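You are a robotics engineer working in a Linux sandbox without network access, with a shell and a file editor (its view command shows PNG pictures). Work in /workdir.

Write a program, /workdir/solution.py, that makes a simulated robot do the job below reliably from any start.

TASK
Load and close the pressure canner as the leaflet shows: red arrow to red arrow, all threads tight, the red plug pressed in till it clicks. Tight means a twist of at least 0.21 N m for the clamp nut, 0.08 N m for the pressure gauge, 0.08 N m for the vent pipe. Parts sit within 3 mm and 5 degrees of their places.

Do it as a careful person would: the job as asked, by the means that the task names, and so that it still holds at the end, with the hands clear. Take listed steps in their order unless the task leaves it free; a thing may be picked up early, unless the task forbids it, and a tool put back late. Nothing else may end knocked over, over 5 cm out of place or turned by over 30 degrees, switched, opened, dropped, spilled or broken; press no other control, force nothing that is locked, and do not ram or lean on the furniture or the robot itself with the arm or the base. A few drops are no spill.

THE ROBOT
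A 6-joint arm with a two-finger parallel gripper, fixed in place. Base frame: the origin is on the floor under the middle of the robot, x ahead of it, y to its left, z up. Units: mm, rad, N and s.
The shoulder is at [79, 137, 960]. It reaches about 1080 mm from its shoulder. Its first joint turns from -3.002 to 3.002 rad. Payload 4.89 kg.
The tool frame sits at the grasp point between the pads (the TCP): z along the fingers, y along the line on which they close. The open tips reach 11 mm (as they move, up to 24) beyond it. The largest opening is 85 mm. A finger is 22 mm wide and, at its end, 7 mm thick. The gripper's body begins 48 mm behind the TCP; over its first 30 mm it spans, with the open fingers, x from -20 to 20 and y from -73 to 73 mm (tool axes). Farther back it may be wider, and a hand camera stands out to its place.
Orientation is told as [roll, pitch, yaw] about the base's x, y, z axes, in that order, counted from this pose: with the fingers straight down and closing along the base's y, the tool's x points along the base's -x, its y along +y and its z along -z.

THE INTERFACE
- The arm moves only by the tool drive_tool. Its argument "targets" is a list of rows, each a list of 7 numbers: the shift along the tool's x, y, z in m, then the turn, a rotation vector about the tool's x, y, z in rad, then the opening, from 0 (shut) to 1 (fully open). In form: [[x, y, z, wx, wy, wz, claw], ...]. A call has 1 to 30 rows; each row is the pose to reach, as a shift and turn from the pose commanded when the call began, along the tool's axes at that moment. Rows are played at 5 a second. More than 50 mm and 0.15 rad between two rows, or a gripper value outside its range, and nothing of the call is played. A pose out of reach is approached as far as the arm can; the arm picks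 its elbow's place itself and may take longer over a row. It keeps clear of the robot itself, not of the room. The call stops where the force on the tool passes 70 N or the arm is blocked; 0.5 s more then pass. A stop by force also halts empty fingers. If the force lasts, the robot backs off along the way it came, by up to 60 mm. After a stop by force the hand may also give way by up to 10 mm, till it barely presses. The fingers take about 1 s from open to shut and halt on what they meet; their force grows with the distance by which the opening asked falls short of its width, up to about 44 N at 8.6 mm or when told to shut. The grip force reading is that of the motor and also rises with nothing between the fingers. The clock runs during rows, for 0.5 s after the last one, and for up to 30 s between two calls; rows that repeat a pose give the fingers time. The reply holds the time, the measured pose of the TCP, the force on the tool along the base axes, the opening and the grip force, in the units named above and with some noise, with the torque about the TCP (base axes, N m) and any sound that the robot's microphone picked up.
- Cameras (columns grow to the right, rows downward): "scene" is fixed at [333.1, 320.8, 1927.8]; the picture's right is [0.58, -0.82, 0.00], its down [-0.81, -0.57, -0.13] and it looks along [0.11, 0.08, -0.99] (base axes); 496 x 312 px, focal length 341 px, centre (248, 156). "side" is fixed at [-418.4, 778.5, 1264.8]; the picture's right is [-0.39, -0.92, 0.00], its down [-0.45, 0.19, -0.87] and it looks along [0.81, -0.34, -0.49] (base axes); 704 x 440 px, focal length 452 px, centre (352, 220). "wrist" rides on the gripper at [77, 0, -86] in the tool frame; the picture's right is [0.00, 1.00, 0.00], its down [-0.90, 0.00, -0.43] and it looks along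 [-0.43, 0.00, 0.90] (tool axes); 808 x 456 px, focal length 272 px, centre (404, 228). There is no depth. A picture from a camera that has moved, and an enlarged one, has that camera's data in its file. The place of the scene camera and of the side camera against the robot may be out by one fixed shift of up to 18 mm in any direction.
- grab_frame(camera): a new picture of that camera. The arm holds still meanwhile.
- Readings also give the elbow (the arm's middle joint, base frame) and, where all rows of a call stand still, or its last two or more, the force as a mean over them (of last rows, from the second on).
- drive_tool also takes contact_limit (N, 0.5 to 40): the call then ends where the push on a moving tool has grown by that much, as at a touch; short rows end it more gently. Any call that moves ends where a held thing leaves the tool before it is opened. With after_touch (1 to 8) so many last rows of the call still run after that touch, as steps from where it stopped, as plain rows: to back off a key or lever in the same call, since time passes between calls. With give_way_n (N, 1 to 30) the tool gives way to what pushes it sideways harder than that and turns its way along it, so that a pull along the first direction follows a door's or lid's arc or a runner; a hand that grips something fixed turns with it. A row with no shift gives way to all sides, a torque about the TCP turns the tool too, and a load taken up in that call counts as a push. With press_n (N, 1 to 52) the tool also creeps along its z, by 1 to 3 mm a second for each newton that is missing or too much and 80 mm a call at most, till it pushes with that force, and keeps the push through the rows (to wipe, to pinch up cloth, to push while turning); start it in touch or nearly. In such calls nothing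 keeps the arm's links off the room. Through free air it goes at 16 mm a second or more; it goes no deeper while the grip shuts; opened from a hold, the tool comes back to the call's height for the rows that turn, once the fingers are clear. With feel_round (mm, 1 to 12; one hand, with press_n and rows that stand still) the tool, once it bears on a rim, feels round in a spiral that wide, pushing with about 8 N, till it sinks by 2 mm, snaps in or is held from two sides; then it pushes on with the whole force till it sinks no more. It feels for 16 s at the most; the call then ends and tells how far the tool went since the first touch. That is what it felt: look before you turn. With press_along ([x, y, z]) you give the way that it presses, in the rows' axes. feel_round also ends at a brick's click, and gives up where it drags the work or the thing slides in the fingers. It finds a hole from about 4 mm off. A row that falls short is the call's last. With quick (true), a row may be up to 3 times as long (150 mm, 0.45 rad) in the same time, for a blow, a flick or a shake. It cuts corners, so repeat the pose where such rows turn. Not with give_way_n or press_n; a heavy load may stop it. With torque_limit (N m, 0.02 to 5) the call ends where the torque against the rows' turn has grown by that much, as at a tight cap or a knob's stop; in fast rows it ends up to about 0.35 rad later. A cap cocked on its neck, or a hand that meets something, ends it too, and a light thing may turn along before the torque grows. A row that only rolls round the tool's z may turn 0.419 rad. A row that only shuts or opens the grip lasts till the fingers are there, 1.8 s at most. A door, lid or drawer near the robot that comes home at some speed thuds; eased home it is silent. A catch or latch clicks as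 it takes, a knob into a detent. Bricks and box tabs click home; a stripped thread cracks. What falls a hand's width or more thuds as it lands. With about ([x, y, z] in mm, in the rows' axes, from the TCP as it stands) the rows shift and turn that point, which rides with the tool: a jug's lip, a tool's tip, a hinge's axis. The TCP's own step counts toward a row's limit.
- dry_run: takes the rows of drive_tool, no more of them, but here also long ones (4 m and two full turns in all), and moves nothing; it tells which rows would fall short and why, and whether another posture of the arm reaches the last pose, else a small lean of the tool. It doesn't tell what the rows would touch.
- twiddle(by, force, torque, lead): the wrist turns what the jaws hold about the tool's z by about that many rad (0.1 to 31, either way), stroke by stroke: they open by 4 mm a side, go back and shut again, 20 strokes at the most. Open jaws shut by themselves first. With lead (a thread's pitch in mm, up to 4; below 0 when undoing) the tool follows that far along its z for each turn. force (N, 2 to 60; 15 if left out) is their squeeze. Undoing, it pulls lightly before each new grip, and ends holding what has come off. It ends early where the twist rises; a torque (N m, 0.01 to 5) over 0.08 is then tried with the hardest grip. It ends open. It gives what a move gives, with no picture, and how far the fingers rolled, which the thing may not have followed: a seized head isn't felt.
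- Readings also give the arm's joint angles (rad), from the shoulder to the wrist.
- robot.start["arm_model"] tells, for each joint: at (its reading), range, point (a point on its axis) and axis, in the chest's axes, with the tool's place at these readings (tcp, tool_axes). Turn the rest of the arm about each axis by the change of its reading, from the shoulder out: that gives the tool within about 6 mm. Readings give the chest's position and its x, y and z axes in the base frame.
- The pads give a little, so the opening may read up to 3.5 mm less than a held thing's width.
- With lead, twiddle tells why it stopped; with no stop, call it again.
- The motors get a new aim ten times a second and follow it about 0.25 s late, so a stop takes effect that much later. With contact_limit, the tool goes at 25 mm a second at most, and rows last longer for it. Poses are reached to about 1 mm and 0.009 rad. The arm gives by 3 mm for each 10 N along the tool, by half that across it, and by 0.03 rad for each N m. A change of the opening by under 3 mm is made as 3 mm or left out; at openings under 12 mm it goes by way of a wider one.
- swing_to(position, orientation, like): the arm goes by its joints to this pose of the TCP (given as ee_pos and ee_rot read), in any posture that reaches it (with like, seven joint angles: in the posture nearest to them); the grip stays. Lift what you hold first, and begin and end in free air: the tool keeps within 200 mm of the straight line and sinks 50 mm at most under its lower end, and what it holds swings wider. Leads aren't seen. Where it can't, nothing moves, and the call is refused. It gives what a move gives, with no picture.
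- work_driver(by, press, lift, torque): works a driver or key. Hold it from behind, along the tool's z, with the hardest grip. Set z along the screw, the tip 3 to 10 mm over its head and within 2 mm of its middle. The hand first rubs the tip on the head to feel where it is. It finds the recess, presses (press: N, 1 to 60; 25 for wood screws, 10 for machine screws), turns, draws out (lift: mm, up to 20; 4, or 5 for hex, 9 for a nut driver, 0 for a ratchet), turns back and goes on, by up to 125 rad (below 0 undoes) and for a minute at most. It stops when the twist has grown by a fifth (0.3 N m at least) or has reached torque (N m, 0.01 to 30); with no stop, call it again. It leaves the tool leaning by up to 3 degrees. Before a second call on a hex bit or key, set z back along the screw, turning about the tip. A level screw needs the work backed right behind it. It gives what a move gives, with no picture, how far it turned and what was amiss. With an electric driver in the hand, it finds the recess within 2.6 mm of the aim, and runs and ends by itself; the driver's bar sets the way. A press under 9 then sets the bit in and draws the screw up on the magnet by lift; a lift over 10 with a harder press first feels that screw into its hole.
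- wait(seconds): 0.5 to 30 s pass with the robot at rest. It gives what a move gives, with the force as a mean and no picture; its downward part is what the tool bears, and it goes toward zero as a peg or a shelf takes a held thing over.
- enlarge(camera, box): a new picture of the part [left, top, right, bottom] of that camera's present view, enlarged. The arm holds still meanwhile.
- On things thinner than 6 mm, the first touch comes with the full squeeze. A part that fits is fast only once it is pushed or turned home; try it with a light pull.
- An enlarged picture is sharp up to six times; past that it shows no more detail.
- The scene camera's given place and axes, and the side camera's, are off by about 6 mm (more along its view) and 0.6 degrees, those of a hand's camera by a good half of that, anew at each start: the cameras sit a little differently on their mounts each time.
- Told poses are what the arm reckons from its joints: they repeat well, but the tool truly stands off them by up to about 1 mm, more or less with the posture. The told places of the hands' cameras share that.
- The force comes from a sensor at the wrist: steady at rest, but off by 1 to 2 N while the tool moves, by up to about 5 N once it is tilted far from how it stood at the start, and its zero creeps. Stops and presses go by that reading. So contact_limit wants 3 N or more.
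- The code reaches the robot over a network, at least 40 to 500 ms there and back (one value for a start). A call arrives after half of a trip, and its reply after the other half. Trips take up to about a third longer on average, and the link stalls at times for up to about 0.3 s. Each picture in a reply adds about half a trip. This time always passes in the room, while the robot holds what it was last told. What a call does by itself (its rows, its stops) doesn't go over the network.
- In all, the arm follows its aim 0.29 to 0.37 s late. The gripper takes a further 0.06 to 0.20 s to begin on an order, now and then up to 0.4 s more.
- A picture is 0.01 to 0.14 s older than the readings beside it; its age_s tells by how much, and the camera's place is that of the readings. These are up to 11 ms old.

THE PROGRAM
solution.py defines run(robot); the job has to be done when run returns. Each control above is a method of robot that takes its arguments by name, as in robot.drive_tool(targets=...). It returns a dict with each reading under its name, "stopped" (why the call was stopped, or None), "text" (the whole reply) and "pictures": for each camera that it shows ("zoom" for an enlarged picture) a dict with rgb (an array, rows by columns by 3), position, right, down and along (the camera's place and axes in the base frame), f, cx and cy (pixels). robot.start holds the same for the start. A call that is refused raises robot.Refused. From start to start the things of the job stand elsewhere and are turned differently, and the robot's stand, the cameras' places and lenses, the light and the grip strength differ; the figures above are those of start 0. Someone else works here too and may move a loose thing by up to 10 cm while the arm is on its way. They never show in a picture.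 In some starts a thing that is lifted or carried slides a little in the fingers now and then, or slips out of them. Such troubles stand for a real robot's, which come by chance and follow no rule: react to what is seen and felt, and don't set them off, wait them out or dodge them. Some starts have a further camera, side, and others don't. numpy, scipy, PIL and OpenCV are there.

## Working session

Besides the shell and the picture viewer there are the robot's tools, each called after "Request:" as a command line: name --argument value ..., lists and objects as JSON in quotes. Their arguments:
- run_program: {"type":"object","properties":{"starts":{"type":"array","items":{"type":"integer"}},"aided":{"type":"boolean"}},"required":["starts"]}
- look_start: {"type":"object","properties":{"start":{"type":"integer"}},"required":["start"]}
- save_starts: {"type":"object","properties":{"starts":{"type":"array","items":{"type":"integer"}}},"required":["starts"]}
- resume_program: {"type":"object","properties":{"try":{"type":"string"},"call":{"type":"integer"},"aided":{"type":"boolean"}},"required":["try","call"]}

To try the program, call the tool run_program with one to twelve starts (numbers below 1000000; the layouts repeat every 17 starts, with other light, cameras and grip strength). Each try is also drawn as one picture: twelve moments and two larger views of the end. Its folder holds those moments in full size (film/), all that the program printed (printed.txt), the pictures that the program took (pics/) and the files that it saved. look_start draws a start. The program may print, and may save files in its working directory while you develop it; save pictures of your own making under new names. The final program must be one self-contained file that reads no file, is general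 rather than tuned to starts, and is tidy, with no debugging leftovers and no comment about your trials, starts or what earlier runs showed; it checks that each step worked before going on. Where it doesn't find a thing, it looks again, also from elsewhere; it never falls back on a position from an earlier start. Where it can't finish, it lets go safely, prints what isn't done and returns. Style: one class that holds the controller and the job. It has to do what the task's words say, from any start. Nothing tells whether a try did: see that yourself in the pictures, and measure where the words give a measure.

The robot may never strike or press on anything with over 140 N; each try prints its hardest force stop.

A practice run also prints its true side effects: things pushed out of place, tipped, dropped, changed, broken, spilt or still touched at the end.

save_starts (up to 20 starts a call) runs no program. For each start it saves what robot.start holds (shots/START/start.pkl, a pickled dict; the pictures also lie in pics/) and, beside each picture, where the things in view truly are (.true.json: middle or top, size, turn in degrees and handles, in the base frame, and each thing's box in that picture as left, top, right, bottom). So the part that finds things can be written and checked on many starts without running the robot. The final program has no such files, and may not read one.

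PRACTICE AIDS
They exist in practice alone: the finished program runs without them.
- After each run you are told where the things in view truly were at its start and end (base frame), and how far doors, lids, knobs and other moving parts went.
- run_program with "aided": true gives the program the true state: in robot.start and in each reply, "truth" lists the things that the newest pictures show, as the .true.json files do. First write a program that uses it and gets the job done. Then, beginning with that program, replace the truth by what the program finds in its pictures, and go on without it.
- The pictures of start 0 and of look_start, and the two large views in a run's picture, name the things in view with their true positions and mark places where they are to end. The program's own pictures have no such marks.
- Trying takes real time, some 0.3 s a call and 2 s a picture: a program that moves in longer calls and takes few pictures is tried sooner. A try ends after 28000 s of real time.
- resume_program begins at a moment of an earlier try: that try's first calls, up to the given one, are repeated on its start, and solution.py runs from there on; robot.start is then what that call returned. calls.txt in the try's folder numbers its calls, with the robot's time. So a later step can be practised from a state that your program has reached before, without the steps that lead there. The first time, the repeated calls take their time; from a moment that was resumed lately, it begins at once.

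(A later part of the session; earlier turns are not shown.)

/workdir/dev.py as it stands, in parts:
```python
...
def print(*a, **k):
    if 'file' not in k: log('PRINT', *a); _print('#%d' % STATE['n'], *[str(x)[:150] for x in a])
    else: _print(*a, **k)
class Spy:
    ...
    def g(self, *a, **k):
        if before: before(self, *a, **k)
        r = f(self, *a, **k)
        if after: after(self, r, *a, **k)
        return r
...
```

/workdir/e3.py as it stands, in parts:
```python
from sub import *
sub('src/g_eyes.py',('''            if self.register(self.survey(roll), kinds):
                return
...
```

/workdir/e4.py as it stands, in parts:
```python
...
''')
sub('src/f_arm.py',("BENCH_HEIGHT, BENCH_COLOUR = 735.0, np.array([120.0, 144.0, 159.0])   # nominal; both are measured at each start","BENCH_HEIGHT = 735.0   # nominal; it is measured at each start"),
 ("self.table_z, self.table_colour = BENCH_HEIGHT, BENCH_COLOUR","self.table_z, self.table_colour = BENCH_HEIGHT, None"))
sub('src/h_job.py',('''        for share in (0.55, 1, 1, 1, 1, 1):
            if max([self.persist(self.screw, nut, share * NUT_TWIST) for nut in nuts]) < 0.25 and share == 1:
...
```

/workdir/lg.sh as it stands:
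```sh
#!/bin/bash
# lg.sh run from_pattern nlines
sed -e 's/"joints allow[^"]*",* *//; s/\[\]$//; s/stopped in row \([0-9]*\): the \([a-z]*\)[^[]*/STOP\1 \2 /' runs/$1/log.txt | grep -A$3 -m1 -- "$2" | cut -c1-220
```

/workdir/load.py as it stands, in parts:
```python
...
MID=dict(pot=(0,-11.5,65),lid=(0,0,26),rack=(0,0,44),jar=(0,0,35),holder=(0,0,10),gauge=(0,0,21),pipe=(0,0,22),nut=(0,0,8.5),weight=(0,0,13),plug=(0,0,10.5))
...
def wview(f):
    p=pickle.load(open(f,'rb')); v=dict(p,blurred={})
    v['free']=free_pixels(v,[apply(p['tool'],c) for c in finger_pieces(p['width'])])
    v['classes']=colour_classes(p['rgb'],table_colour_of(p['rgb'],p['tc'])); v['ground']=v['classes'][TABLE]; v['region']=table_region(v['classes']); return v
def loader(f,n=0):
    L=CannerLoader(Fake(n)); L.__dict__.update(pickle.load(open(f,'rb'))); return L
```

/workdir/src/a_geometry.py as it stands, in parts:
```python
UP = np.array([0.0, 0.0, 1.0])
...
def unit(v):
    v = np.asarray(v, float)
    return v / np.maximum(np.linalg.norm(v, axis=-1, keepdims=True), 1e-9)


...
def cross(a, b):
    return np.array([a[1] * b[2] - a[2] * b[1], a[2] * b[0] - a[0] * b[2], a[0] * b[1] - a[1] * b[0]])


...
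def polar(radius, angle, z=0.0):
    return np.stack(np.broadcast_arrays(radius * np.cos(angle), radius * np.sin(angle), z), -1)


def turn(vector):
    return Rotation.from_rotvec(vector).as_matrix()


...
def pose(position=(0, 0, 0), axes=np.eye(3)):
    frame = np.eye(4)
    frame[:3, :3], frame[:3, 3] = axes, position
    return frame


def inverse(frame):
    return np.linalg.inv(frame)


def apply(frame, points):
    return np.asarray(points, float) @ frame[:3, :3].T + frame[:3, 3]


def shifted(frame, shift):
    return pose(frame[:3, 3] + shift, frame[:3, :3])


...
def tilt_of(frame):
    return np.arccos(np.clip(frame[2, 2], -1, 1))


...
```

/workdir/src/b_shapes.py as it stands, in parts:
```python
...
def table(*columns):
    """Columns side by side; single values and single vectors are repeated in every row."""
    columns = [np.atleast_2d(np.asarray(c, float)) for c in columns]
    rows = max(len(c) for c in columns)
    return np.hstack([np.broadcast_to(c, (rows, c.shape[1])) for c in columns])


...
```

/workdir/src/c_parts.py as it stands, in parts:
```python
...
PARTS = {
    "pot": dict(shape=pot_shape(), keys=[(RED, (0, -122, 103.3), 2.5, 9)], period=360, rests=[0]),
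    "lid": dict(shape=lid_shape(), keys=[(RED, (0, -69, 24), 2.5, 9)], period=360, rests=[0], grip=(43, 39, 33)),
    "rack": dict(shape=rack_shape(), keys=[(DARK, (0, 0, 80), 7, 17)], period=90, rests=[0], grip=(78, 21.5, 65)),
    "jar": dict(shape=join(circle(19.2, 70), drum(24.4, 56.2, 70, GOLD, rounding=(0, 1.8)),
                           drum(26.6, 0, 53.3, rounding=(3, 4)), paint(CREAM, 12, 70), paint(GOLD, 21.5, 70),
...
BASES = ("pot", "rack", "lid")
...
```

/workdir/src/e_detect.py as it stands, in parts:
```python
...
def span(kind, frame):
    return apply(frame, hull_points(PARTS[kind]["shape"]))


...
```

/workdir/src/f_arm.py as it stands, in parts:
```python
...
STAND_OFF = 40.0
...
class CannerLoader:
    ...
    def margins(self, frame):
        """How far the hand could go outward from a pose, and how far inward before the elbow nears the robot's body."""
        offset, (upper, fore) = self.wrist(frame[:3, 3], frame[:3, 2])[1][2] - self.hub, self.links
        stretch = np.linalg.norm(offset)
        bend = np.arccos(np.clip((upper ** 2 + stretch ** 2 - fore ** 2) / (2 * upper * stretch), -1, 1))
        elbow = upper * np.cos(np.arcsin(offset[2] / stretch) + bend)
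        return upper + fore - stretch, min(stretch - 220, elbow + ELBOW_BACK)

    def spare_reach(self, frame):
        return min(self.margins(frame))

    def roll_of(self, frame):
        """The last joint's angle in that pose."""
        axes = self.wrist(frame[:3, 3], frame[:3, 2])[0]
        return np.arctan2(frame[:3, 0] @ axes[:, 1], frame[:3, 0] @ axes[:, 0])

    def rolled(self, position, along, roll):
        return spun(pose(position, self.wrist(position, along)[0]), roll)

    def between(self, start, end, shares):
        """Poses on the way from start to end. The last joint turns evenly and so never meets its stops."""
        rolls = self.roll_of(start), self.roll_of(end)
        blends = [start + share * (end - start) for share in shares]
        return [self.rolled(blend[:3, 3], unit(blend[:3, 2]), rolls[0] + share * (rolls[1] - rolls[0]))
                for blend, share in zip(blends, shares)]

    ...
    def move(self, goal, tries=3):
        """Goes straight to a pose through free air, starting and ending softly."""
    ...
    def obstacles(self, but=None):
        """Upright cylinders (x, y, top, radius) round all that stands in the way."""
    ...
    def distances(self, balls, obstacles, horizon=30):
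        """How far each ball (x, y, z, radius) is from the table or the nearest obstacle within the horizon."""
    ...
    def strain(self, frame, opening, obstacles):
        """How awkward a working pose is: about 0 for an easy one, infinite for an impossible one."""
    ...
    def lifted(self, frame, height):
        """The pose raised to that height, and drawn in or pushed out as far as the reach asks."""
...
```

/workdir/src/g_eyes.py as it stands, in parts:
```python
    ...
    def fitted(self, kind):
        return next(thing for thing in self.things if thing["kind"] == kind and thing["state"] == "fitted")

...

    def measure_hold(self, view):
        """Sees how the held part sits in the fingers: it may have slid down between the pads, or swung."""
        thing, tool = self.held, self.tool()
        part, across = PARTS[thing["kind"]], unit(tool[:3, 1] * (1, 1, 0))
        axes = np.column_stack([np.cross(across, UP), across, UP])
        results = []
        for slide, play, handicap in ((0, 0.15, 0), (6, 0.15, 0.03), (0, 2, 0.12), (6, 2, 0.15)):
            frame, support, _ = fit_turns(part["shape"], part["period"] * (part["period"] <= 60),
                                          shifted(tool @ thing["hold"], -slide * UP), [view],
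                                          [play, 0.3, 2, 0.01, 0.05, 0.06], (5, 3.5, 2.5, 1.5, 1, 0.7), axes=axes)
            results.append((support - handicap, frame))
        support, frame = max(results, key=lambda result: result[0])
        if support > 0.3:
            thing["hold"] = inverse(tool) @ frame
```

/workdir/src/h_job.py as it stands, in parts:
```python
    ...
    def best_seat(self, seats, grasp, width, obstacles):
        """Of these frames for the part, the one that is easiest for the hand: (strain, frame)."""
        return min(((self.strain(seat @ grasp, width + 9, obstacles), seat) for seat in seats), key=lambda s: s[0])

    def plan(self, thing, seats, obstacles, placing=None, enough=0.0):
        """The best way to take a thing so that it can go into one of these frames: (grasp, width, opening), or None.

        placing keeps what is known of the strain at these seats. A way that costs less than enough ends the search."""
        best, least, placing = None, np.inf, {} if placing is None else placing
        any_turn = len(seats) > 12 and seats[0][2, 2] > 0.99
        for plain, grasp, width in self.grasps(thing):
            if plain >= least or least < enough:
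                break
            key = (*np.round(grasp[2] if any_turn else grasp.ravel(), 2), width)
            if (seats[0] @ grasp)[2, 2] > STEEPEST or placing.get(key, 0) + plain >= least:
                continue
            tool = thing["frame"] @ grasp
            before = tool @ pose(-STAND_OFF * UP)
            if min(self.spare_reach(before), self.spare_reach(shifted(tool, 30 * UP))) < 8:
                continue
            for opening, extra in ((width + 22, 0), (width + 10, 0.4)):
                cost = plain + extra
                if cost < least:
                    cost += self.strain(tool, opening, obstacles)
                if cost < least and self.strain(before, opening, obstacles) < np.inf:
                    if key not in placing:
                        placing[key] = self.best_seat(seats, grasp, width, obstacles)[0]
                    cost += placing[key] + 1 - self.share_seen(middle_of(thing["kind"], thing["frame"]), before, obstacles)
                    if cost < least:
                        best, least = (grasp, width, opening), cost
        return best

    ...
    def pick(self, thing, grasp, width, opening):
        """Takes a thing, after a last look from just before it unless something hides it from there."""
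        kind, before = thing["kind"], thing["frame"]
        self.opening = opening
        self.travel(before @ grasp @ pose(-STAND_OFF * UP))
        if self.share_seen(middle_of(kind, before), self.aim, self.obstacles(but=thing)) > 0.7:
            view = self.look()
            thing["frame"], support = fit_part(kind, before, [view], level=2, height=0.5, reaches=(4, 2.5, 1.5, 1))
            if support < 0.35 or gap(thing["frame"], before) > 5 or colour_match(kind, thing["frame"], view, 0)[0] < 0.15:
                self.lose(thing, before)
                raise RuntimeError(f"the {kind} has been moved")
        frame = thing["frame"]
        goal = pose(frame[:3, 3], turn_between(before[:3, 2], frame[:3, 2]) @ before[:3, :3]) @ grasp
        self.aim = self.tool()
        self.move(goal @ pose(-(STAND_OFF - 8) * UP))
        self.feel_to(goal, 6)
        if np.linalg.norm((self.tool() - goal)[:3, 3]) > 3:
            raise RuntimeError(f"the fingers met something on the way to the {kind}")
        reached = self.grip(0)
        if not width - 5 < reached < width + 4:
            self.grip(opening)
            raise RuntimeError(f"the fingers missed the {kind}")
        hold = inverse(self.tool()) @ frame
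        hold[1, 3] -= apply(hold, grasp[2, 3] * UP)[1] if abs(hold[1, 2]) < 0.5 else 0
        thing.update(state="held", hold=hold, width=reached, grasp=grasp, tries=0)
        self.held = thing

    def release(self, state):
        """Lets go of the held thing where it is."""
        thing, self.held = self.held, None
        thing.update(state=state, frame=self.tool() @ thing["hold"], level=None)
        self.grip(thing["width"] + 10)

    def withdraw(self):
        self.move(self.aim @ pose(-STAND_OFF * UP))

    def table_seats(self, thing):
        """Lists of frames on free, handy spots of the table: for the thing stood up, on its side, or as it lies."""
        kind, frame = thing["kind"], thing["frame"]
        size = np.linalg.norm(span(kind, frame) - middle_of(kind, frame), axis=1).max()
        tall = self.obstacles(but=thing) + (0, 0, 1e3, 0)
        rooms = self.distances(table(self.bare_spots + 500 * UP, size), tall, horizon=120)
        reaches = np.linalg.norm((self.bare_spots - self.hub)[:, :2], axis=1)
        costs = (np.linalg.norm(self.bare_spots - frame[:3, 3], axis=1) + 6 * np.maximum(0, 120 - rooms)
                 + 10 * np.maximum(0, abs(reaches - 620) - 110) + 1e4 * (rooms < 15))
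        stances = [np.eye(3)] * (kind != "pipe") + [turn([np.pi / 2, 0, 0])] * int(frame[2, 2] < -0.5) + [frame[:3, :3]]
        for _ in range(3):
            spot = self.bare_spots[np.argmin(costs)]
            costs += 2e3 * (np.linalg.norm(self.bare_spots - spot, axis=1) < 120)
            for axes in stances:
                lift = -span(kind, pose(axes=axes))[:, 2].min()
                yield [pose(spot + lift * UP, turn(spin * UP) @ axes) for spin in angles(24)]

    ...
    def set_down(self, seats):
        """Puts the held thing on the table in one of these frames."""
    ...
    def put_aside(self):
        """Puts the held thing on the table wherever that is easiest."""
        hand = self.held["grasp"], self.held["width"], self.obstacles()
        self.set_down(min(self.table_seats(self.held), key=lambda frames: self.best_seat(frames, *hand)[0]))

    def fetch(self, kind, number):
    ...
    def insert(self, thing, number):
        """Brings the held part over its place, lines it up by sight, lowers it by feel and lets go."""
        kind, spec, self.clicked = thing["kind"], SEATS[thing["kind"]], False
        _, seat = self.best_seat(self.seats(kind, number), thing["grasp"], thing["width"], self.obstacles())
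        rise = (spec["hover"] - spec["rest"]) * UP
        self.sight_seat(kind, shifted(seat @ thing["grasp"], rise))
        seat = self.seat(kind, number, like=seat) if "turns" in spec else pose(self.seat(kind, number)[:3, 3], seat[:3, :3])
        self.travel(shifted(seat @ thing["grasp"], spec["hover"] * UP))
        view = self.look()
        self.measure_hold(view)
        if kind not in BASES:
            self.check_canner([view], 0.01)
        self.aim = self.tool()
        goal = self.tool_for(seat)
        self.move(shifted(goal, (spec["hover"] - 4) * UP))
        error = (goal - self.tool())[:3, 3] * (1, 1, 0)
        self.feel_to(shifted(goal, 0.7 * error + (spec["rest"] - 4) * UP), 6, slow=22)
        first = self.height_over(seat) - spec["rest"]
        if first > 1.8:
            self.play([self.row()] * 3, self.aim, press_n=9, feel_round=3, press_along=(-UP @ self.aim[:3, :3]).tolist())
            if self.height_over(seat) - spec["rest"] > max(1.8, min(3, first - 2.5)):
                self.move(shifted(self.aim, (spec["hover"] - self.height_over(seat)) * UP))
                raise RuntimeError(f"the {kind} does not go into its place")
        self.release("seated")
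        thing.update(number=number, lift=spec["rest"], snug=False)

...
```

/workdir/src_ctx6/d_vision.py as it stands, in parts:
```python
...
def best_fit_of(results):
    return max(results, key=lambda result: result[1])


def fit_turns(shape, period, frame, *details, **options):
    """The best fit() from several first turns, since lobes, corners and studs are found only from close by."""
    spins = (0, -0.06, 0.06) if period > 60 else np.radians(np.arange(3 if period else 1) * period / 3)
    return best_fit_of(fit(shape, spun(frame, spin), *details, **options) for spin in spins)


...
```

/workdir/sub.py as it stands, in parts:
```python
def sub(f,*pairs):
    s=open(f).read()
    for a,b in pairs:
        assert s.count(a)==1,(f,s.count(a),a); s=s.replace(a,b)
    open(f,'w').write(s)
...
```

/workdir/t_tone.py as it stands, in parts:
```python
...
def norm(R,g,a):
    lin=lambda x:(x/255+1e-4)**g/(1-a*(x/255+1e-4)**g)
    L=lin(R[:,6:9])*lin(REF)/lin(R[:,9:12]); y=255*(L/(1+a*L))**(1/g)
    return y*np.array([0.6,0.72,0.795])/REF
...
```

```bash
cd /workdir && cat src/e_detect.py; ls runs | tail -20; ls runs/020_start1 | head -80; ./lg.sh 020_start1 "install rack" 60
```

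```text
TABLE_BLUE = np.array([0.48, 0.576, 0.636])


def balanced(rgb, table_colour):
    """The picture as it would be if the table had its nominal colour. The cameras compress bright tones."""
    def light(tone):
        return tone ** 2 / (1 - 0.85 * tone ** 2)

    white = float(max(255, table_colour.max() / 0.745))
    blurred = cv2.GaussianBlur(np.float32(rgb) / white, (0, 0), 0.7)
    scene = light(blurred) * np.float32(light(TABLE_BLUE) / light(table_colour / white))
    return np.sqrt(scene / (1 + 0.85 * scene))


def colour_classes(rgb, table_colour):
    """For each pixel, how well it fits each colour class."""
    red, green, blue = cv2.split(1.25 * balanced(rgb, table_colour))
    bright = (red + green + blue) / 3
    warm, ruddy = (red - blue) / (red + blue + 0.03), (red - green) / (red + green + 0.03)
    yellow = (0.55 * warm - ruddy) * ramp(warm, 0.03, 0.1)
    plain = ramp(warm, 0.14, 0.07)
    grey, black = plain * ramp(warm, -0.11, -0.06), plain * ramp(bright, 0.35, 0.25)
    return np.stack([ramp(warm, -0.05, -0.1) * ramp(bright, 0.2, 0.35),
                     grey * ramp(bright, 0.48, 0.64),
                     ramp(warm, -0.07, -0.02) * ramp(warm, 0.19, 0.13) * ramp(bright, 0.48, 0.64),
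                     np.maximum(black, grey * ramp(bright, 0.7, 0.55)),
                     np.maximum(black, grey * ramp(bright, 0.85, 0.7)),
                     ramp(ruddy, 0.08, 0.18) * ramp(yellow, 0.04, -0.02),
                     ramp(yellow, 0.05, 0.08),
                     ramp(yellow, 0.015, 0.05),
                     ramp(warm, 0.08, 0.14) * ramp(warm, 0.38, 0.3) * ramp(ruddy, 0.14, 0.1) * ramp(bright, 0.4, 0.6),
                     ramp(warm, 0.3, 0.15)], dtype=np.float16)


def table_colour_of(rgb, known=None):
    """The median colour of the table top, if the picture shows enough of it. At first sight it is the bluest area."""
    pixels = cv2.blur(rgb, (3, 3)).reshape(-1, 3)[::7] + 1.0
    lit = pixels[pixels[:, 2] > 60]
    if known is None:
        known = np.median(lit[np.argsort(lit[:, 0] / lit[:, 2])[:len(pixels) // 8]], axis=0)
    red, green, blue = (lit / known).T
    bluish = lit[(blue > 0.88 * red) & (blue > 0.92 * green)]
    return np.median(bluish, axis=0) if len(bluish) > 0.08 * len(pixels) else known


def table_region(classes):
    """The part of a picture that the table top spans, with whatever stands on it."""
    blue = cv2.morphologyEx(np.uint8(classes[TABLE] > 0.7), cv2.MORPH_OPEN, np.ones((9, 9)))
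    _, labels, stats, _ = cv2.connectedComponentsWithStats(blue)
    areas = stats[:, cv2.CC_STAT_AREA] * (np.arange(len(stats)) > 0)
    points = cv2.findNonZero(np.uint8(areas > max(0.05 * areas.max(), 1))[labels])
    region = np.zeros_like(blue)
    if points is not None:
        cv2.fillConvexPoly(region, cv2.convexHull(points), 1)
    return region


def patches(view, colour, level, least, most):
    """Pixels amid patches of a colour whose inscribed radius (mm, at that level) lies between least and most."""
    mask = cv2.morphologyEx(np.uint8(view["classes"][colour] * view["free"] > 0.5), cv2.MORPH_CLOSE, np.ones((3, 3)))
    count, labels, stats, _ = cv2.connectedComponentsWithStats(1 - mask)
    grain = (view["frame"][2, 3] - level) / view["f"]
    mask |= np.uint8(stats[:, cv2.CC_STAT_AREA] * grain ** 2 < 200)[labels]
    depth = cv2.distanceTransform(mask, cv2.DIST_L2, 5)
    rows, columns = np.nonzero((depth >= cv2.dilate(depth, np.ones((5, 5))) - 0.3) & (depth > 1.5) & (view["region"] > 0))
    pixels = np.column_stack([columns, rows])
    points = on_level(view, pixels, level)
    radii = depth[rows, columns] * project(view, points)[1] / view["f"]
    kept = []
    for k in np.argsort(-radii):
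        if least < radii[k] < most and all(np.linalg.norm(points[k] - points[j]) > max(9, least) for j in kept):
            kept.append(k)
    return pixels[kept]


def rims(shape):
    """For each block of a shape, points round its two ends."""
    return [np.vstack([polar(radius, angles(12), z) + (x, y, 0) for z in levels])
            for x, y, *levels, radius in shape["blocks"]]


def hull_points(shape):
    """Points that span a shape."""
    if "hull" not in shape:
        core, _, one, other, radius = np.split(shape["edges"], [3, 6, 9, 12], axis=1)
        points = np.vstack([core + radius * one, core + radius * other, *rims(shape)])
        shape["hull"] = points[ConvexHull(points).vertices]
    return shape["hull"]


def span(kind, frame):
    return apply(frame, hull_points(PARTS[kind]["shape"]))


def middle_of(kind, frame):
    return apply(frame, hull_points(PARTS[kind]["shape"])[:, 2].max() / 2 * UP)


def colour_match(kind, frame, view, slack):
    """How well a part's colours, and the bare ground round it, match the view; with the best frame within slack."""
    shape = PARTS[kind]["shape"]
    eye = apply(inverse(frame), view["frame"][:3, 3])
    points, normals, colours = np.split(shape["skin"], [3, 6], axis=1)
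    facing = dot(unit(eye - points), normals)
    shown = (facing > 0.15) & unhidden(shape["blocks"][:12], points, eye)
    points = apply(frame, points[shown])
    if len(points) < 6:
        return 0.0, frame
    pixels, depth = project(view, points)
    grain = depth.mean() / view["f"]
    rim, ways = project(view, span(kind, frame))[0], polar(1, angles(16))[:, :2]
    around = rim[np.argmax(rim @ ways.T, axis=0)] + ways * (3.5 / grain + 1)
    steps = np.arange(-slack, slack + 1, 2)
    shifts = np.stack(np.meshgrid(steps, steps), -1).reshape(-1, 2) / grain

    def look_up(places):
        places = np.rint(shifts[:, None] + places).astype(int)
        height, width = view["free"].shape
        row, column = np.clip(places[..., 1], 0, height - 1), np.clip(places[..., 0], 0, width - 1)
        return row, column, view["free"][row, column] * (row == places[..., 1]) * (column == places[..., 0])

    row, column, free = look_up(pixels)
    colours = colours[shown, 0].astype(int)
    weight = facing[shown] * np.where(colours == STEEL, 0.2, 1.0)
    inside = (view["classes"][colours, row, column] * free + 0.4 * (1 - free)) @ weight / weight.sum()
    row, column, free = look_up(around)
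    bare = np.maximum(view["ground"][row, column], 0.8 * view["classes"][WOOD, row, column] * (kind in BOSSES))
    outside = np.mean(bare * free + 0.6 * (1 - free), axis=1)
    score = inside ** 2 * (0.3 + 0.7 * outside) - 1e-3 * np.linalg.norm(shifts, axis=1) * grain
    best = np.argmax(score)
    ends = on_level(view, [pixels.mean(0), pixels.mean(0) + shifts[best]], points[:, 2].mean())
    return score[best], shifted(frame, ends[1] - ends[0])


def resting_frames(kind, tilt):
    """The ways in which a part can lie at the origin with that tilt (degrees)."""
    part = PARTS[kind]
    if tilt not in part:
        headings = angles(24) if tilt % 180 else np.radians(np.arange(0, part["period"] * (part["period"] > 60) + 1, 6))
        frames = [pose(axes=turn(heading * UP) @ turn([0, np.radians(tilt), 0])) for heading in headings]
        part[tilt] = [shifted(frame, -span(kind, frame)[:, 2].min() * UP) for frame in frames]
    return part[tilt]


def guesses(kind, view, level, near=None):
    """Frames in which a part that rests on that level would explain a patch of its colour: (score, frame)."""
    part = PARTS[kind]
    for colour, key, least, most in part["keys"]:
        for pixel in patches(view, colour, level + key[2], least, most):
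            if near is not None and np.linalg.norm((on_level(view, pixel, level + key[2]) - near)[:2]) > 130:
                continue
            for tilt, lift in [(tilt, 0) for tilt in part["rests"]] + [(0, HOLDER_TOP - STEM)] * (kind in BOSSES):
                frames = resting_frames(kind, tilt)
                spot = on_level(view, pixel, level + lift + apply(frames[0], key)[2])
                frames = [shifted(frame, spot - apply(frame, key)) for frame in frames]
                if tilt % 180 and max(colour_match(kind, frame, view, 6)[0] for frame in frames[::6]) < 0.13:
                    continue
                matches = sorted((colour_match(kind, frame, view, 6) for frame in frames), key=lambda match: -match[0])
                yield from (match for match in matches[:4 if tilt % 180 else 1] if match[0] > 0.22)


def fit_part(kind, frame, views, level=4.0, height=1.0, reaches=(6, 4, 2.5, 1.5, 1)):
    """The frame and support of a part at rest; an upright one stays upright."""
    lean = 1e-4 if abs(frame[2, 2]) > 0.995 else 0.12
    doubt = [level, level, height, lean, lean, 0.2]
    return fit_turns(PARTS[kind]["shape"], PARTS[kind]["period"], frame, views, doubt, reaches)[:2]


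def rate(kind, frame, views, level):
    """Fits a guess to the nearest views that show it. Gives its score and the fitted frame.

    An unusual way to lie counts against it, and so does sinking into the level on which it should rest."""
    middle = middle_of(kind, frame)
    views = [view for view in views if in_sight(view, middle[None])[0]]
    views = sorted(views, key=lambda view: np.linalg.norm(view["frame"][:3, 3] - middle) / view["f"])[:3]
    if not views:
        return 0.0, frame
    frame, support = fit_part(kind, frame, views, height=1.5)
    colours = sorted(colour_match(kind, frame, view, 0)[0] for view in views)
    usual = abs(np.degrees(tilt_of(frame)) - PARTS[kind]["rests"][0]) < 12
    sunk = ramp(level - span(kind, frame)[:, 2].min(), 2, 4)
    return np.mean(colours[-2:]) * support * (1 if usual else 0.85) * (1 - 0.5 * sunk), frame


def look_alikes(kind):
    return next((group for group in LOOK_ALIKES if kind in group), [kind])


def overlap(one, other):
    """Whether two things would fill the same room."""
    for a, b in ((one, other), (other, one)):
        middle = apply(inverse(a["frame"]), middle_of(b["kind"], b["frame"]))
        x, y, _, top, radius = PARTS[a["kind"]]["shape"]["blocks"].T
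        lodged = a["kind"] == "holder" and b["kind"] in BOSSES
        if not lodged and np.any((np.hypot(middle[0] - x, middle[1] - y) < radius + 6) & (middle[2] > -12)
                                 & (middle[2] < top.max() + 12)):
            return True
    return False


def distinct(ranked):
    """Of frames in the order of their promise, those worth fitting: a few for each place and each way to lie."""
    kept, lying = [], 0
    for frame in ranked:
        upright = abs(frame[2, 2]) > 0.99
        alike = [old for old in kept if gap(frame, old) < 45 and abs(frame[2, 2] - old[2, 2]) < 0.1]
        fresh = all(gap(frame, old) > (3 if upright else 6) or frame[:3, 2] @ old[:3, 2] < 0.93 for old in alike)
        if fresh and (len(alike) < 6 if upright else len(alike) < 12 and lying < 72):
            kept.append(frame)
            lying += not upright
    return kept


def detect(views, kinds, level, near=None):
    """The things of these kinds that the views show on that level, the clearest first."""
    found = []
    for kind in kinds:
        taken = [span(thing["kind"], thing["frame"]) for thing in found if thing["score"] > 0.5
                 and thing["kind"] in ("lid", "rack", "jar") and thing["kind"] not in look_alikes(kind)]
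        others = [dict(view, region=view["region"] * free_pixels(view, taken)) for view in views]
        ranked = sorted((guess for view in others for guess in guesses(kind, view, level, near)), key=lambda g: -g[0])
        for guess in distinct(frame for _, frame in ranked):
            score, frame = rate(kind, guess, views, level)
            found.append({"kind": kind, "frame": frame, "score": score})
    kept = []
    for thing in sorted(found, key=lambda thing: -thing["score"]):
        if thing["score"] > 0.2 and not any(overlap(thing, other) for other in kept):
            kept.append(thing)
    return kept
016_start219
016_start8
017_start1
017_start2
017_start219
017_start3
017_start4
017_start6
018_start4
018_start6
019_start1
019_start118
019_start3
019_start8
020_start1
020_start118
020_start219
020_start3
020_start4
020_start6
calls.txt
film
film.png
log.txt
o033_cal.jpg
o041_pre.jpg
o058_pre.jpg
o064_can.jpg
o064_canpot.jpg
o064_hold.jpg
o067_hold.jpg
o075_can.jpg
o075_canpot.jpg
o075_hold.jpg
o078_hold.jpg
o086_can.jpg
o086_canpot.jpg
o086_hold.jpg
o089_hold.jpg
pics
printed.txt
s033_rack0.pkl
s043_rack0.pkl
s072_rack0.pkl
s083_rack0.pkl
s094_rack0.pkl
s099_rack0.pkl
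s104_rack0.pkl
s109_rack0.pkl
s114_rack0.pkl
s119_rack0.pkl
solution.py
w003.pkl
w006.pkl
w008.pkl
w011.pkl
w013.pkl
w015.pkl
w017.pkl
w021.pkl
w024.pkl
w027.pkl
w030.pkl
w033.pkl
w036.pkl
w038.pkl
w041.pkl
w046.pkl
w049.pkl
w052.pkl
w055.pkl
w058.pkl
w064.pkl
w067.pkl
w075.pkl
w078.pkl
w086.pkl
w089.pkl
  71.9 #33 ==== install rack 0
 113.2 #38 register rack 0.86 [712 413 734] t0 ERR [ 0.3  1.5 -1.3] tilt 0/0 yaw 45/-45
 113.2 #38 plan lean 0 tilt 0 roll -0.1 w 22 open 44 at [ 0.   0.  92.3]
 119.1 #41 pregrasp sup 0.28 d [-0.   1.5 -0.1] tilt 0.0 dyaw -0.1 col 0.10 ERR [ 52.3 -51.   -1.4] tilt 0/0 yaw 44/-45
 119.1 #41 PRINT Trying again: the rack has been moved.
 123.5 #43 ==== install rack 0
 133.8 #49 register rack 0.79 [660 467 734] t0 ERR [-0.2  0.9 -1. ] tilt 0/0 yaw 45/-45
 146.4 #55 register rack 0.76 [660 467 734] t0 ERR [ 0.1  1.2 -1.1] tilt 0/0 yaw 45/-45
 146.4 #55 plan lean 0 tilt 0 roll -0.0 w 22 open 44 at [ 0.   0.  92.3]
 152.6 #58 pregrasp sup 0.90 d [-0.1  0.2 -0.2] tilt 0.0 dyaw 3.5 col 0.89 ERR [ 0.1  1.4 -1.3] tilt 0/0 yaw 45/-45
 158.3 #60    drive 8 {'contact_limit': 6} p [659.8, 467.1, 826.5] F [0.1, -0.1, 0.1] Mz 0.02 w 43.2 q6 -0.04  
 160.2 #61 picked w 22.1
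 164.6 #64 hold sup 0.18 d [0.8 0.7 1.5] tilt 1.1 dyaw -0.7 moved [0. 0. 0.] ERR [-3.2 -3.4 -0.6] tilt 0/10 yaw 55/-41
 164.6 #64 refit None True sup 0.53 d [-0.6 -1.3  0.1] tilt 0.0 dyaw -0.1 ERR [ 1.1  0.8 -1.3] tilt 0/0 yaw -35/-37
 164.6 #64 refit pot True sup 0.53 d [ 0. -0.  0.] tilt 0.0 dyaw -0.0 ERR [ 1.1  0.8 -1.3] tilt 0/0 yaw -35/-37
 169.9 #67 hold sup 0.20 d [-0.2  0.  -1.4] tilt 0.3 dyaw -0.3 moved [0. 0. 0.] ERR [-3.4 -3.  -0.8] tilt 0/10 yaw 55/-41
 175.7 #69    drive 23 {'contact_limit': 6} p [516.2, 601.6, 923.4] F [-0.2, -0.8, -1.7] Mz 0.02 w 21.8 q6 0.054 STOP4 force 
 175.7 #69    height over seat 91.2 off [-0.04 -0.24]
 189.0 #70    drive 3 {'press_n': 9, 'feel_round': 3} p [495.9, 581.7, 878.6] F [-0.2, -0.1, -2.9] Mz 0.01 w 21.8 q6 0.026  ['the tool went since the first touch: [-20.4, -19.5, -44.4]']
 189.0 #70    height over seat 46.4 off [-20.36 -19.41]
 189.0 #70    height over seat 46.4 off [-20.36 -19.41]
 191.3 #71 PRINT Trying again: the rack does not go into its place.
 193.0 #72 ==== install rack 0
 197.3 #75 hold sup 0.17 d [-0.3 -0.2 -0.4] tilt 2.0 dyaw -0.6 moved [0. 0. 0.] ERR [-5.1 -4.5 -0.9] tilt 0/17 yaw 54/-42
 197.3 #75 refit None True sup 0.50 d [-0.1  0.   0. ] tilt 0.0 dyaw 0.0 ERR [ 1.1  0.8 -1.3] tilt 0/0 yaw -35/-37
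 197.3 #75 refit pot True sup 0.50 d [-0.  0. -0.] tilt 0.0 dyaw 0.0 ERR [ 1.1  0.8 -1.3] tilt 0/0 yaw -35/-37
 202.5 #78 hold sup 0.19 d [-1.  -0.8  0.8] tilt 0.5 dyaw -1.6 moved [0. 0. 0.] ERR [-5.3 -5.3 -0.2] tilt 0/17 yaw 54/-42
 208.2 #80    drive 23 {'contact_limit': 6} p [516.6, 601.3, 923.3] F [-0.4, -0.6, -2.7] Mz -0.01 w 21.8 q6 0.044 STOP4 force 
 208.2 #80    height over seat 91.1 off [ 0.1  -0.49]
 217.4 #81    drive 3 {'press_n': 9, 'feel_round': 3} p [517.4, 601.5, 922.6] F [0.4, -2.2, -1.6] Mz -0.05 w 21.8 q6 0.051 stopped in row 3: it sank and bears again, or is held from two sides; the commanded pose i ['the 
 217.4 #81    height over seat 90.4 off [ 0.78 -0.15]
 217.4 #81    height over seat 90.4 off [ 0.78 -0.15]
 219.4 #82 PRINT Trying again: the rack does not go into its place.
 221.2 #83 ==== install rack 0
 225.5 #86 hold sup 0.16 d [-0.6 -0.2 -0.4] tilt 2.2 dyaw 0.7 moved [0. 0. 0.] ERR [-5.1 -5.7 -2.4] tilt 0/19 yaw 54/-41
 225.5 #86 refit None True sup 0.32 d [ 0.4  0.2 -0.5] tilt 0.0 dyaw -0.0 ERR [-1.5  0.  -1.7] tilt 0/0 yaw -35/-37
 225.5 #86 refit pot True sup 0.33 d [ 0.   0.1 -0.1] tilt 0.0 dyaw 0.0 ERR [-1.5  0.1 -1.8] tilt 0/0 yaw -35/-37
 230.7 #89 hold sup 0.22 d [-0.5 -0.2  0.2] tilt 1.9 dyaw -0.2 moved [0. 0. 0.] ERR [-6.1 -4.7 -2.1] tilt 0/19 yaw 54/-41
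 236.5 #91    drive 23 {'contact_limit': 6} p [517.2, 601.3, 921.3] F [-0.1, -0.8, -1.8] Mz 0.0 w 21.8 q6 0.051 STOP4 force 
 236.5 #91    height over seat 89.6 off [ 0.72 -0.8 ]
 246.3 #92    drive 3 {'press_n': 9, 'feel_round': 3} p [514.8, 597.1, 914.4] F [-0.2, 0.1, -2.5] Mz 0.02 w 21.8 q6 0.021 stopped in row 3: it sank and bears again, or is held from two sides; the commanded pose i ['the t
 246.3 #92    height over seat 82.7 off [-2.84 -4.51]
 246.3 #92    height over seat 82.7 off [-2.84 -4.51]
 248.3 #93 PRINT Trying again: the rack does not go into its place.
 250.0 #94 ==== install rack 0
 255.2 #96    drive 8 {} p [826.2, 445.4, 976.0] F [-0.1, -0.1, -2.2] Mz 0.01 w 21.8 q6 0.501  ['out of reach, approached as far as the arm can: row 3 (row 3: joint 3 at its end (1 is at the shoulder); short by 34.0 mm a
 256.3 #97    drive 7 {} p [828.9, 446.9, 971.3] F [-0.7, 0.2, -2.7] Mz 0.02 w 21.8 q6 0.511  ['out of reach, approached as far as the arm can: row 1 (row 1: joint 3 at its end (1 is at the shoulder); short by 6.0 mm and
 257.5 #98    drive 7 {} p [830.7, 448.1, 967.2] F [-0.6, 0.0, -2.0] Mz 0.02 w 21.8 q6 0.511  ['out of reach, approached as far as the arm can: row 1 (row 1: joint 3 at its end (1 is at the shoulder); short by 6.0 mm and
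 257.5 #98 PRINT Trying again: the arm does not get where it is sent.
 259.3 #99 ==== install rack 0
 262.8 #101    drive 8 {} p [827.4, 446.4, 970.9] F [-1.0, 0.1, -2.3] Mz 0.02 w 21.8 q6 0.501  ['out of reach, approached as far as the arm can: row 3 (row 3: joint 3 at its end (1 is at the shoulder); short by 32.0 mm a
 263.9 #102    drive 7 {} p [829.4, 447.8, 967.3] F [-0.6, 0.2, -2.8] Mz 0.01 w 21.8 q6 0.503  ['out of reach, approached as far as the arm can: row 1 (row 1: joint 3 at its end (1 is at the shoulder); short by 6.0 mm an
 265.1 #103    drive 7 {} p [831.6, 448.1, 963.2] F [-0.7, 0.0, -2.0] Mz 0.03 w 21.8 q6 0.501  ['out of reach, approached as far as the arm can: row 1 (row 1: joint 3 at its end (1 is at the shoulder); short by 6.0 mm an
 265.1 #103 PRINT Trying again: the arm does not get where it is sent.
 266.9 #104 ==== install rack 0
 270.4 #106    drive 8 {} p [829.1, 447.2, 967.6] F [-0.5, -0.4, -2.4] Mz 0.03 w 21.8 q6 0.501  ['out of reach, approached as far as the arm can: row 3 (row 3: joint 3 at its end (1 is at the shoulder); short by 32.0 mm 
 271.5 #107    drive 7 {} p [831.1, 448.6, 964.5] F [-0.5, 0.2, -3.0] Mz 0.02 w 21.8 q6 0.503  ['out of reach, approached as far as the arm can: row 1 (row 1: joint 3 at its end (1 is at the shoulder); short by 6.0 mm an
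 272.7 #108    drive 7 {} p [833.0, 449.9, 959.8] F [-0.8, -0.2, -2.4] Mz 0.02 w 21.8 q6 0.503  ['out of reach, approached as far as the arm can: row 1 (row 1: joint 3 at its end (1 is at the shoulder); short by 6.0 mm a
 272.7 #108 PRINT Trying again: the arm does not get where it is sent.
 274.4 #109 ==== install rack 0
 277.9 #111    drive 8 {} p [828.8, 446.6, 966.4] F [-0.5, 0.0, -2.4] Mz 0.02 w 21.8 q6 0.508  ['out of reach, approached as far as the arm can: row 3 (row 3: joint 3 at its end (1 is at the shoulder); short by 32.0 mm a
```

```bash
cd /workdir && cp -r src src_ctx7 && grep -h " hold sup" runs/01[5-9]*/log.txt runs/020*/log.txt | awk '{print $5}' | sort -n | uniq -c | head -30
cat > t_a.py <<'E'
from load import *
L=loader('runs/020_start1/s094_rack0.pkl',1)
t=L.held; print(L.aim[:3,3], t['hold'])
hand=t['grasp'],t['width'],L.obstacles()
for fr in L.table_seats(t):
    s,seat=L.best_seat(fr,*hand); print(s,seat[:3,3],L.margins(seat@t['grasp']),L.margins(shifted(seat@t['grasp'],25*UP)))
print(L.hub,L.links,L.hand_length)
for p in ((826.2, 445.4, 976.0),(830.7, 448.1, 967.2),(833,450,959.8)):
    print(L.margins(L.rolled(np.array(p),-UP,0.5)))
E
OMP_NUM_THREADS=1 timeout 100 python t_a.py; sed -n 92,100p runs/020_start1/calls.txt | cut -c1-300; grep -m2 "#96" runs/020_start1/log.txt
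```

```text
      1 0.16
      1 0.17
      1 0.18
      1 0.19
      1 0.20
      1 0.22
      1 0.40
      1 0.53
      1 0.54
      1 0.56
      1 0.58
      1 0.64
      2 0.69
      2 0.73
      3 0.74
      1 0.75
      1 0.76
      6 0.77
      4 0.78
      3 0.79
      8 0.80
      7 0.81
     11 0.82
     11 0.83
      9 0.84
     20 0.85
     19 0.86
     28 0.87
     22 0.88
     29 0.89
[ 514.6  596.7 1001.6] [[-0.97  0.26  0.   -0.62]
 [ 0.26  0.97  0.   -0.46]
 [-0.    0.01 -1.   92.31]
 [ 0.    0.    0.    1.  ]]
inf [920.   500.   733.54] (np.float64(-75.24208247563001), np.float64(481.88855725651564)) (np.float64(-78.60321904473096), np.float64(480.3052246487796))
inf [920.   500.   733.54] (np.float64(-75.2415951168067), np.float64(481.88855147212377)) (np.float64(-78.60273466127626), np.float64(480.3052166281397))
inf [140.   950.   733.54] (np.float64(-33.73954419122674), np.float64(481.57680195190306)) (np.float64(-37.26399133874577), np.float64(479.8374811471043))
inf [140.   950.   733.54] (np.float64(-33.738915036928006), np.float64(481.5767982873968)) (np.float64(-37.26336413195236), np.float64(479.8374752595841))
inf [425.   950.   733.54] (np.float64(-98.20340076940715), np.float64(482.0430207944599)) (np.float64(-101.48051457417478), np.float64(480.5371694589635))
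inf [425.   950.   733.54] (np.float64(-98.20275155608988), np.float64(482.04301774007797)) (np.float64(-101.47986710907605), np.float64(480.5371645506324))
[ 60.    0.  960.2] [np.float64(424.99511133218937), np.float64(391.9968534472332)] 242.08203
(np.float64(-0.7850558378239612), np.float64(463.3106036796841))
(np.float64(-3.1086962334511554), np.float64(464.9187350157269))
(np.float64(-3.73638714766264), np.float64(466.1507923200781))
92 246.3 s drive_tool
93 248.3 s drive_tool
94 250.0 s drive_tool
95 253.6 s drive_tool
96 255.2 s drive_tool
97 256.3 s drive_tool
98 257.5 s drive_tool
99 259.3 s drive_tool
100 261.2 s drive_tool
 255.2 #96    drive 8 {} p [826.2, 445.4, 976.0] F [-0.1, -0.1, -2.2] Mz 0.01 w 21.8 q6 0.501  ['out of reach, approached as far as the arm can: row 3 (row 3: joint 3 at its end (1 is at the shoulder); short by 34.0 mm and 0.0 rad)']
```

```bash
cd /workdir && grep -n "PRINT\|DROP" runs/020_start219/log.txt | cut -c1-200 | head -40; grep -m1 -B14 -A8 "out of reach" runs/020_start219/log.txt | cut -c1-260
```

```text
87: 422.9 #189 DROP nut 0 table [346.52 606.47 810.94] tilt 37
88: 422.9 #189 PRINT Trying again: TEST DROP nut.
98: 489.4 #222 PRINT Trying again: the canner was not where it had been.
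125: 651.7 #288 DROP nut 1 table [138.34 677.29 791.18] tilt 38
126: 651.7 #288 PRINT Trying again: TEST DROP nut.
294:1422.9 #672 DROP gauge 0 table [763.36  30.52 781.58] tilt 31
295:1422.9 #672 PRINT Trying again: TEST DROP gauge.
359:1685.9 #803 PRINT Trying again: the arm does not get where it is sent.
364:1692.5 #808 PRINT Trying again: the arm does not get where it is sent.
369:1698.7 #813 PRINT Trying again: the arm does not get where it is sent.
374:1705.0 #818 PRINT Trying again: the arm does not get where it is sent.
379:1711.4 #823 PRINT Trying again: the arm does not get where it is sent.
384:1718.0 #828 PRINT Trying again: the arm does not get where it is sent.
389:1724.0 #833 PRINT Trying again: the arm does not get where it is sent.
394:1730.1 #838 PRINT Trying again: the arm does not get where it is sent.
399:1736.0 #843 PRINT Trying again: the arm does not get where it is sent.
404:1742.0 #848 PRINT Trying again: the arm does not get where it is sent.
405:1742.0 #848 PRINT Stopped: a step went wrong ten times. Not done: pipe, plug, weight.
1627.0 #771 picked w 44.1
1631.6 #774 hold sup 0.93 d [ 0.2  0.  -0.2] tilt 0.4 dyaw -0.5 moved [ 0.2  0.  -0.2] ERR [-0.4  0.3 -2.2] tilt 89/90 yaw -54/-110
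1636.3 #776    drive 10 {'contact_limit': 4} p [765.5, 25.0, 758.9] F [-0.8, -0.4, 0.7] Mz 0.05 w 44.1 q6 0.833 stopped in row 10: the force on the tool changed by as much as was asked; the commanded po 
1647.1 #783 register pipe 0.87 [785  35 744] t90 ERR [ 0.2  0.3 -1.6] tilt 90/90 yaw -4/-144
1647.1 #783 plan lean 54 tilt 35 roll -0.9 w 23 open 45 at [-17.8   0.1  27.5]
1652.5 #786 pregrasp sup 0.95 d [ 0.3  1.1 -0.1] tilt 0.3 dyaw -21.2 col 0.82 ERR [ 0.5  1.3 -1.6] tilt 90/90 yaw -25/-144
1657.4 #788    drive 8 {'contact_limit': 6} p [762.1, 19.5, 761.5] F [-4.5, 0.9, 0.3] Mz -0.35 w 45.3 q6 -0.862  
1659.2 #789 picked w 24.0
1669.8 #794 refit None True sup 0.82 d [-0.3 -0.5 -0. ] tilt 0.0 dyaw -0.0 ERR [-0.3 -0.2 -2.6] tilt 0/0 yaw -40/-40
1669.8 #794 refit lid True sup 0.78 d [ 0.  0. -0.] tilt 0.0 dyaw -0.0 ERR [ 0.1 -0.1 -2.8] tilt 0/0 yaw -39/-40
1675.4 #797 hold sup 0.87 d [ 0.7  0.2 -0.7] tilt 0.5 dyaw -0.1 moved [ 0.3  0.2 -1.9] ERR [-2.  -0.  -2.4] tilt 0/0 yaw 177/-3
1675.4 #797 refit None True sup 0.60 d [-0.  0.  0.] tilt 0.0 dyaw 0.0 ERR [-0.3 -0.2 -2.6] tilt 0/0 yaw -40/-40
1680.5 #799    drive 12 {'contact_limit': 6} p [584.5, 466.8, 888.9] F [3.1, -0.2, 4.4] Mz 0.03 w 24.0 q6 0.265 stopped in row 12: the force on the tool changed by as much as was asked; the commanded po 
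1680.5 #799    height over seat 3.6 off [-1.09  0.12]
1683.5 #801    drive 4 {} p [603.9, 465.0, 903.0] F [3.0, -0.6, 4.4] Mz -0.03 w 34.5 q6 0.26  ['out of reach, approached as far as the arm can: row 3 (row 3: joint 3 at its end (1 is at the shoulder); short by 11.0 mm and 0.0 rad)']
1684.7 #802    drive 4 {} p [604.9, 463.8, 904.4] F [3.2, -0.3, 4.6] Mz 0.0 w 34.5 q6 0.258  ['out of reach, approached as far as the arm can: row 2 (row 2: joint 3 at its end (1 is at the shoulder); short by 7.0 mm and 0.0 rad)']
1685.9 #803    drive 4 {} p [605.5, 463.3, 905.1] F [3.3, -0.2, 4.5] Mz 0.02 w 34.5 q6 0.258  ['out of reach, approached as far as the arm can: row 2 (row 2: joint 3 at its end (1 is at the shoulder); short by 6.0 mm and 0.0 rad)']
1685.9 #803 PRINT Trying again: the arm does not get where it is sent.
1688.9 #805 ==== install pipe 0
1690.1 #806    drive 4 {} p [615.1, 438.3, 930.4] F [2.9, -0.4, 4.7] Mz -0.02 w 44.4 q6 0.239  ['out of reach, approached as far as the arm can: row 2 (row 2: joint 3 at its end (1 is at the shoulder); short by 5.0 mm and 0.0 rad)']
1691.3 #807    drive 4 {} p [615.9, 436.8, 932.2] F [3.3, -0.3, 4.4] Mz 0.01 w 44.4 q6 0.237  ['out of reach, approached as far as the arm can: row 2 (row 2: joint 3 at its end (1 is at the shoulder); short by 10.0 mm and 0.0 rad)']
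1692.5 #808    drive 4 {} p [617.1, 435.8, 934.2] F [3.3, -0.3, 4.6] Mz -0.01 w 44.4 q6 0.239  ['out of reach, approached as far as the arm can: row 2 (row 2: joint 3 at its end (1 is at the shoulder); short by 10.0 mm and 0.017 rad)']
1692.5 #808 PRINT Trying again: the arm does not get where it is sent.
```

```bash
cd /workdir && cat > e5.py <<'E'
from sub import *
sub('src/f_arm.py',
('''    def roll_of(self, frame):''','''    def approachable(self, frame):
        """Whether the hand can also stand back from a pose, and over it."""
        return min(self.spare_reach(frame @ pose(-STAND_OFF * UP)), self.spare_reach(shifted(frame, 30 * UP))) > 8

    def roll_of(self, frame):'''))
sub('src/h_job.py',
('''        return min(((self.strain(seat @ grasp, width + 9, obstacles), seat) for seat in seats), key=lambda s: s[0])
''','''        options = sorted(((self.strain(seat @ grasp, width + 9, obstacles), seat) for seat in seats), key=lambda s: s[0])
        return next(((strain, seat) for strain, seat in options if strain == np.inf or self.approachable(seat @ grasp)),
                    (np.inf, options[0][1]))
'''),
('''            if min(self.spare_reach(before), self.spare_reach(shifted(tool, 30 * UP))) < 8:
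''','''            if not self.approachable(tool):
'''),
('''        self.held = thing

    def release''','''        self.held = thing
        if not thing["level"]:
            self.draw_out()

    def draw_out(self):
        """Slides the held thing out from under the pot's handles and lugs, if need be, the way that has the most room."""
        load, pot = span(self.held["kind"], self.held["frame"]) + 10 * UP, self.fitted("pot")["frame"][:3, 3]
        obstacles = self.obstacles()
        overhang = obstacles[np.linalg.norm(obstacles[:, :2] - pot[:2], axis=1) < 130]

        def room(shift, others):
            return self.distances(table(load + shift, 0), others).min()

        if room(0, overhang) < 2:
            x, y, _ = load.mean(0) - pot
            shifts = polar(np.arange(5, 95, 5)[:, None], np.arctan2(y, x) + np.linspace(-1.2, 1.2, 9)).reshape(-1, 3)
            shift = max(shifts, key=lambda s: 3 * min(room(s, overhang), 6) + min(room(s, obstacles), 6) - np.linalg.norm(s) / 30)
            self.move(shifted(self.aim, 10 * UP))
            self.move(shifted(self.aim, shift))
            self.held["frame"] = shifted(self.held["frame"], shift)

    def release'''),
('''    def withdraw(self):
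        self.move(self.aim @ pose(-STAND_OFF * UP))
''','''    def withdraw(self):
        goal = self.aim @ pose(-STAND_OFF * UP)
        self.move(self.lifted(goal, goal[2, 3]))
'''),
('''                 + 10 * np.maximum(0, abs(reaches - 620) - 110) + 1e4 * (rooms < 15))
''','''                 + 10 * np.maximum(0, abs(reaches - 620) - 110) + np.where((rooms < 15) | (reaches > 880), np.inf, 0))
'''),
('''        for _ in range(3):
            spot = self.bare_spots''','''        for _ in range(min(3, np.isfinite(costs).sum())):
            spot = self.bare_spots'''),
('''        """Puts the held thing on the table wherever that is easiest."""
        hand = self.held["grasp"], self.held["width"], self.obstacles()
        self.set_down(min(self.table_seats(self.held), key=lambda frames: self.best_seat(frames, *hand)[0]))
''','''        """Puts the held thing on the table wherever that is easiest, or else back where it was taken."""
        hand = self.held["grasp"], self.held["width"], self.obstacles()
        options = [(self.best_seat(frames, *hand)[0], frames) for frames in self.table_seats(self.held)]
        self.set_down(min([*options, (1e3, [self.held["frame"]])], key=lambda option: option[0])[1])
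'''),
('''        self.measure_hold(view)
        if kind not in BASES:''','''        if not self.measure_hold(view):
            raise RuntimeError(f"the {kind} is not seen where the fingers should hold it")
        if kind not in BASES:'''),
)
between('src/g_eyes.py','    def measure_hold',None,'''    def measure_hold(self, view):
        """Sees how the held part sits in the fingers: it may have slid or swung between the pads. Gives whether it is seen."""
        thing, tool = self.held, self.tool()
        part, across = PARTS[thing["kind"]], unit(tool[:3, 1] * (1, 1, 0))
        axes, pivot = np.column_stack([np.cross(across, UP), across, UP]), apply(thing["hold"], part["grip"][0] * UP)

        def attempt(slide, play, handicap, swing=0.0):
            swung = pose(pivot, turn([0, swing, 0])) @ pose(-pivot) @ thing["hold"]
            frame, support, _ = fit_turns(part["shape"], part["period"] * (part["period"] <= 60), shifted(tool @ swung, -slide * UP),
                                          [view], [play, 0.3, 2, 0.01, 0.05, 0.06], (5, 3.5, 2.5, 1.5, 1, 0.7), axes=axes)
            return frame, support - handicap

        results = [attempt(0, 0.15, 0), attempt(6, 0.15, 0.03), attempt(0, 2, 0.12), attempt(6, 2, 0.15)]
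        if best_fit_of(results)[1] < 0.5:
            results += [attempt(2, 1, 0.15, swing) for swing in np.linspace(-0.45, 0.45, 10)]
        frame, support = best_fit_of(results)
        if support > 0.3:
            thing["hold"] = inverse(tool) @ frame
        return support > 0.3
''')
E
python e5.py && cat > t_a.py <<'E'
from load import *
for snap,ws in (('s072',(64,67,75,78,86,89)),):
  for w in ws:
    L=loader(f'runs/020_start1/{snap}_rack0.pkl',1)
    v=wview(f'runs/020_start1/w{w:03d}.pkl'); L.tool=lambda: v['tool']
    t0=time.time(); r=L.measure_hold(v); f=v['tool']@L.held['hold']
    tr=[t for t in v['truth'] if t['name']=='jar rack'][0]
    print(w,r,'%.1fs'%(time.time()-t0),np.degrees(tilt_of(f)).round(1),tr['tilt'],apply(f,MID['rack'])-tr['centre'])
L=loader('runs/020_start1/s094_rack0.pkl',1)
t=L.held
hand=t['grasp'],t['width'],L.obstacles()
for fr in L.table_seats(t):
    s,seat=L.best_seat(fr,*hand); print(s,seat[:3,3])
moves=[]
L.aim=t['frame']@t['grasp']
def mv(g): moves.append(g[:3,3]-L.aim[:3,3]); L.aim=g
L.move=mv; t0=time.time(); L.draw_out(); print(moves,time.time()-t0)
print([(x['kind'],x['frame'][:2,3]) for x in L.things])
E
OMP_NUM_THREADS=1 timeout 200 python t_a.py; cat t_reg.py
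```

```text
64 False 0.5s 0.3 10 [-3.22 -3.36 -0.61]
67 False 0.5s 0.3 10 [-3.42 -2.96 -0.81]
75 False 0.5s 0.4 17 [-5.08 -4.51 -0.91]
78 False 0.5s 0.4 17 [-5.28 -5.31 -0.21]
86 False 0.5s 0.4 19 [-5.1  -5.71 -2.41]
89 False 0.2s 0.2 19 [-6.13 -4.7  -2.11]
[array([ 0.,  0., 10.]), array([ 19.64, -34.85,   0.  ])] 0.08037734031677246
[('pot', array([517.16, 602.54])), ('nut', array([ 91.76, 724.65])), ('nut', array([255.05, 597.54])), ('plug', array([789.51, 507.85])), ('nut', array([104.64, 814.43])), ('lid', array([289.85, 775.44])), ('weight', array([567.68, 280.86])), ('gauge', array([909.51, 325.59])), ('jar', array([824.57, 124.43])), ('nut', array([392.66, 420.13])), ('jar', array([497.19, 317.34])), ('holder', array([820.02, 307.11])), ('pipe', array([733.78, 196.47])), ('jar', array([702.9 , 152.14])), ('jar', array([625.7 , 226.37])), ('gauge', array([690.77, 210.05])), ('gauge', array([545.28, 300.54])), ('rack', array([679.7 , 432.55]))]
import sys,glob
src=sys.argv[1]
exec(open('load.py').read().replace('/workdir/src/','/workdir/%s/'%src))
for run in ['016_start105','016_start116','016_start216','016_start8','016_start114','015_start118','015_start213','015_start27','015_start24','012_start22','012_start28']:
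    for f in sorted(glob.glob(f'runs/{run}/s*.pkl')):
        kind,n=f.split('_')[-1][:-5],int(f[-5]); L=loader(f,int(run.split('start')[1]))
        if not L.candidates(kind) or L.held or L.candidates(kind)[0]['kind']!=kind: continue
        t=L.candidates(kind)[0]; obs=L.obstacles(but=t)
        try: seats=L.seats(kind,n)
        except StopIteration: continue
        p=L.plan(t,seats,obs)
        print(run,f.split('/')[-1],p and (p[0][:3,3].round().tolist(),p[0][:3,2].round(2).tolist(),p[2],round(float(L.roll_of(t['frame']@p[0])),1)),flush=True)
```

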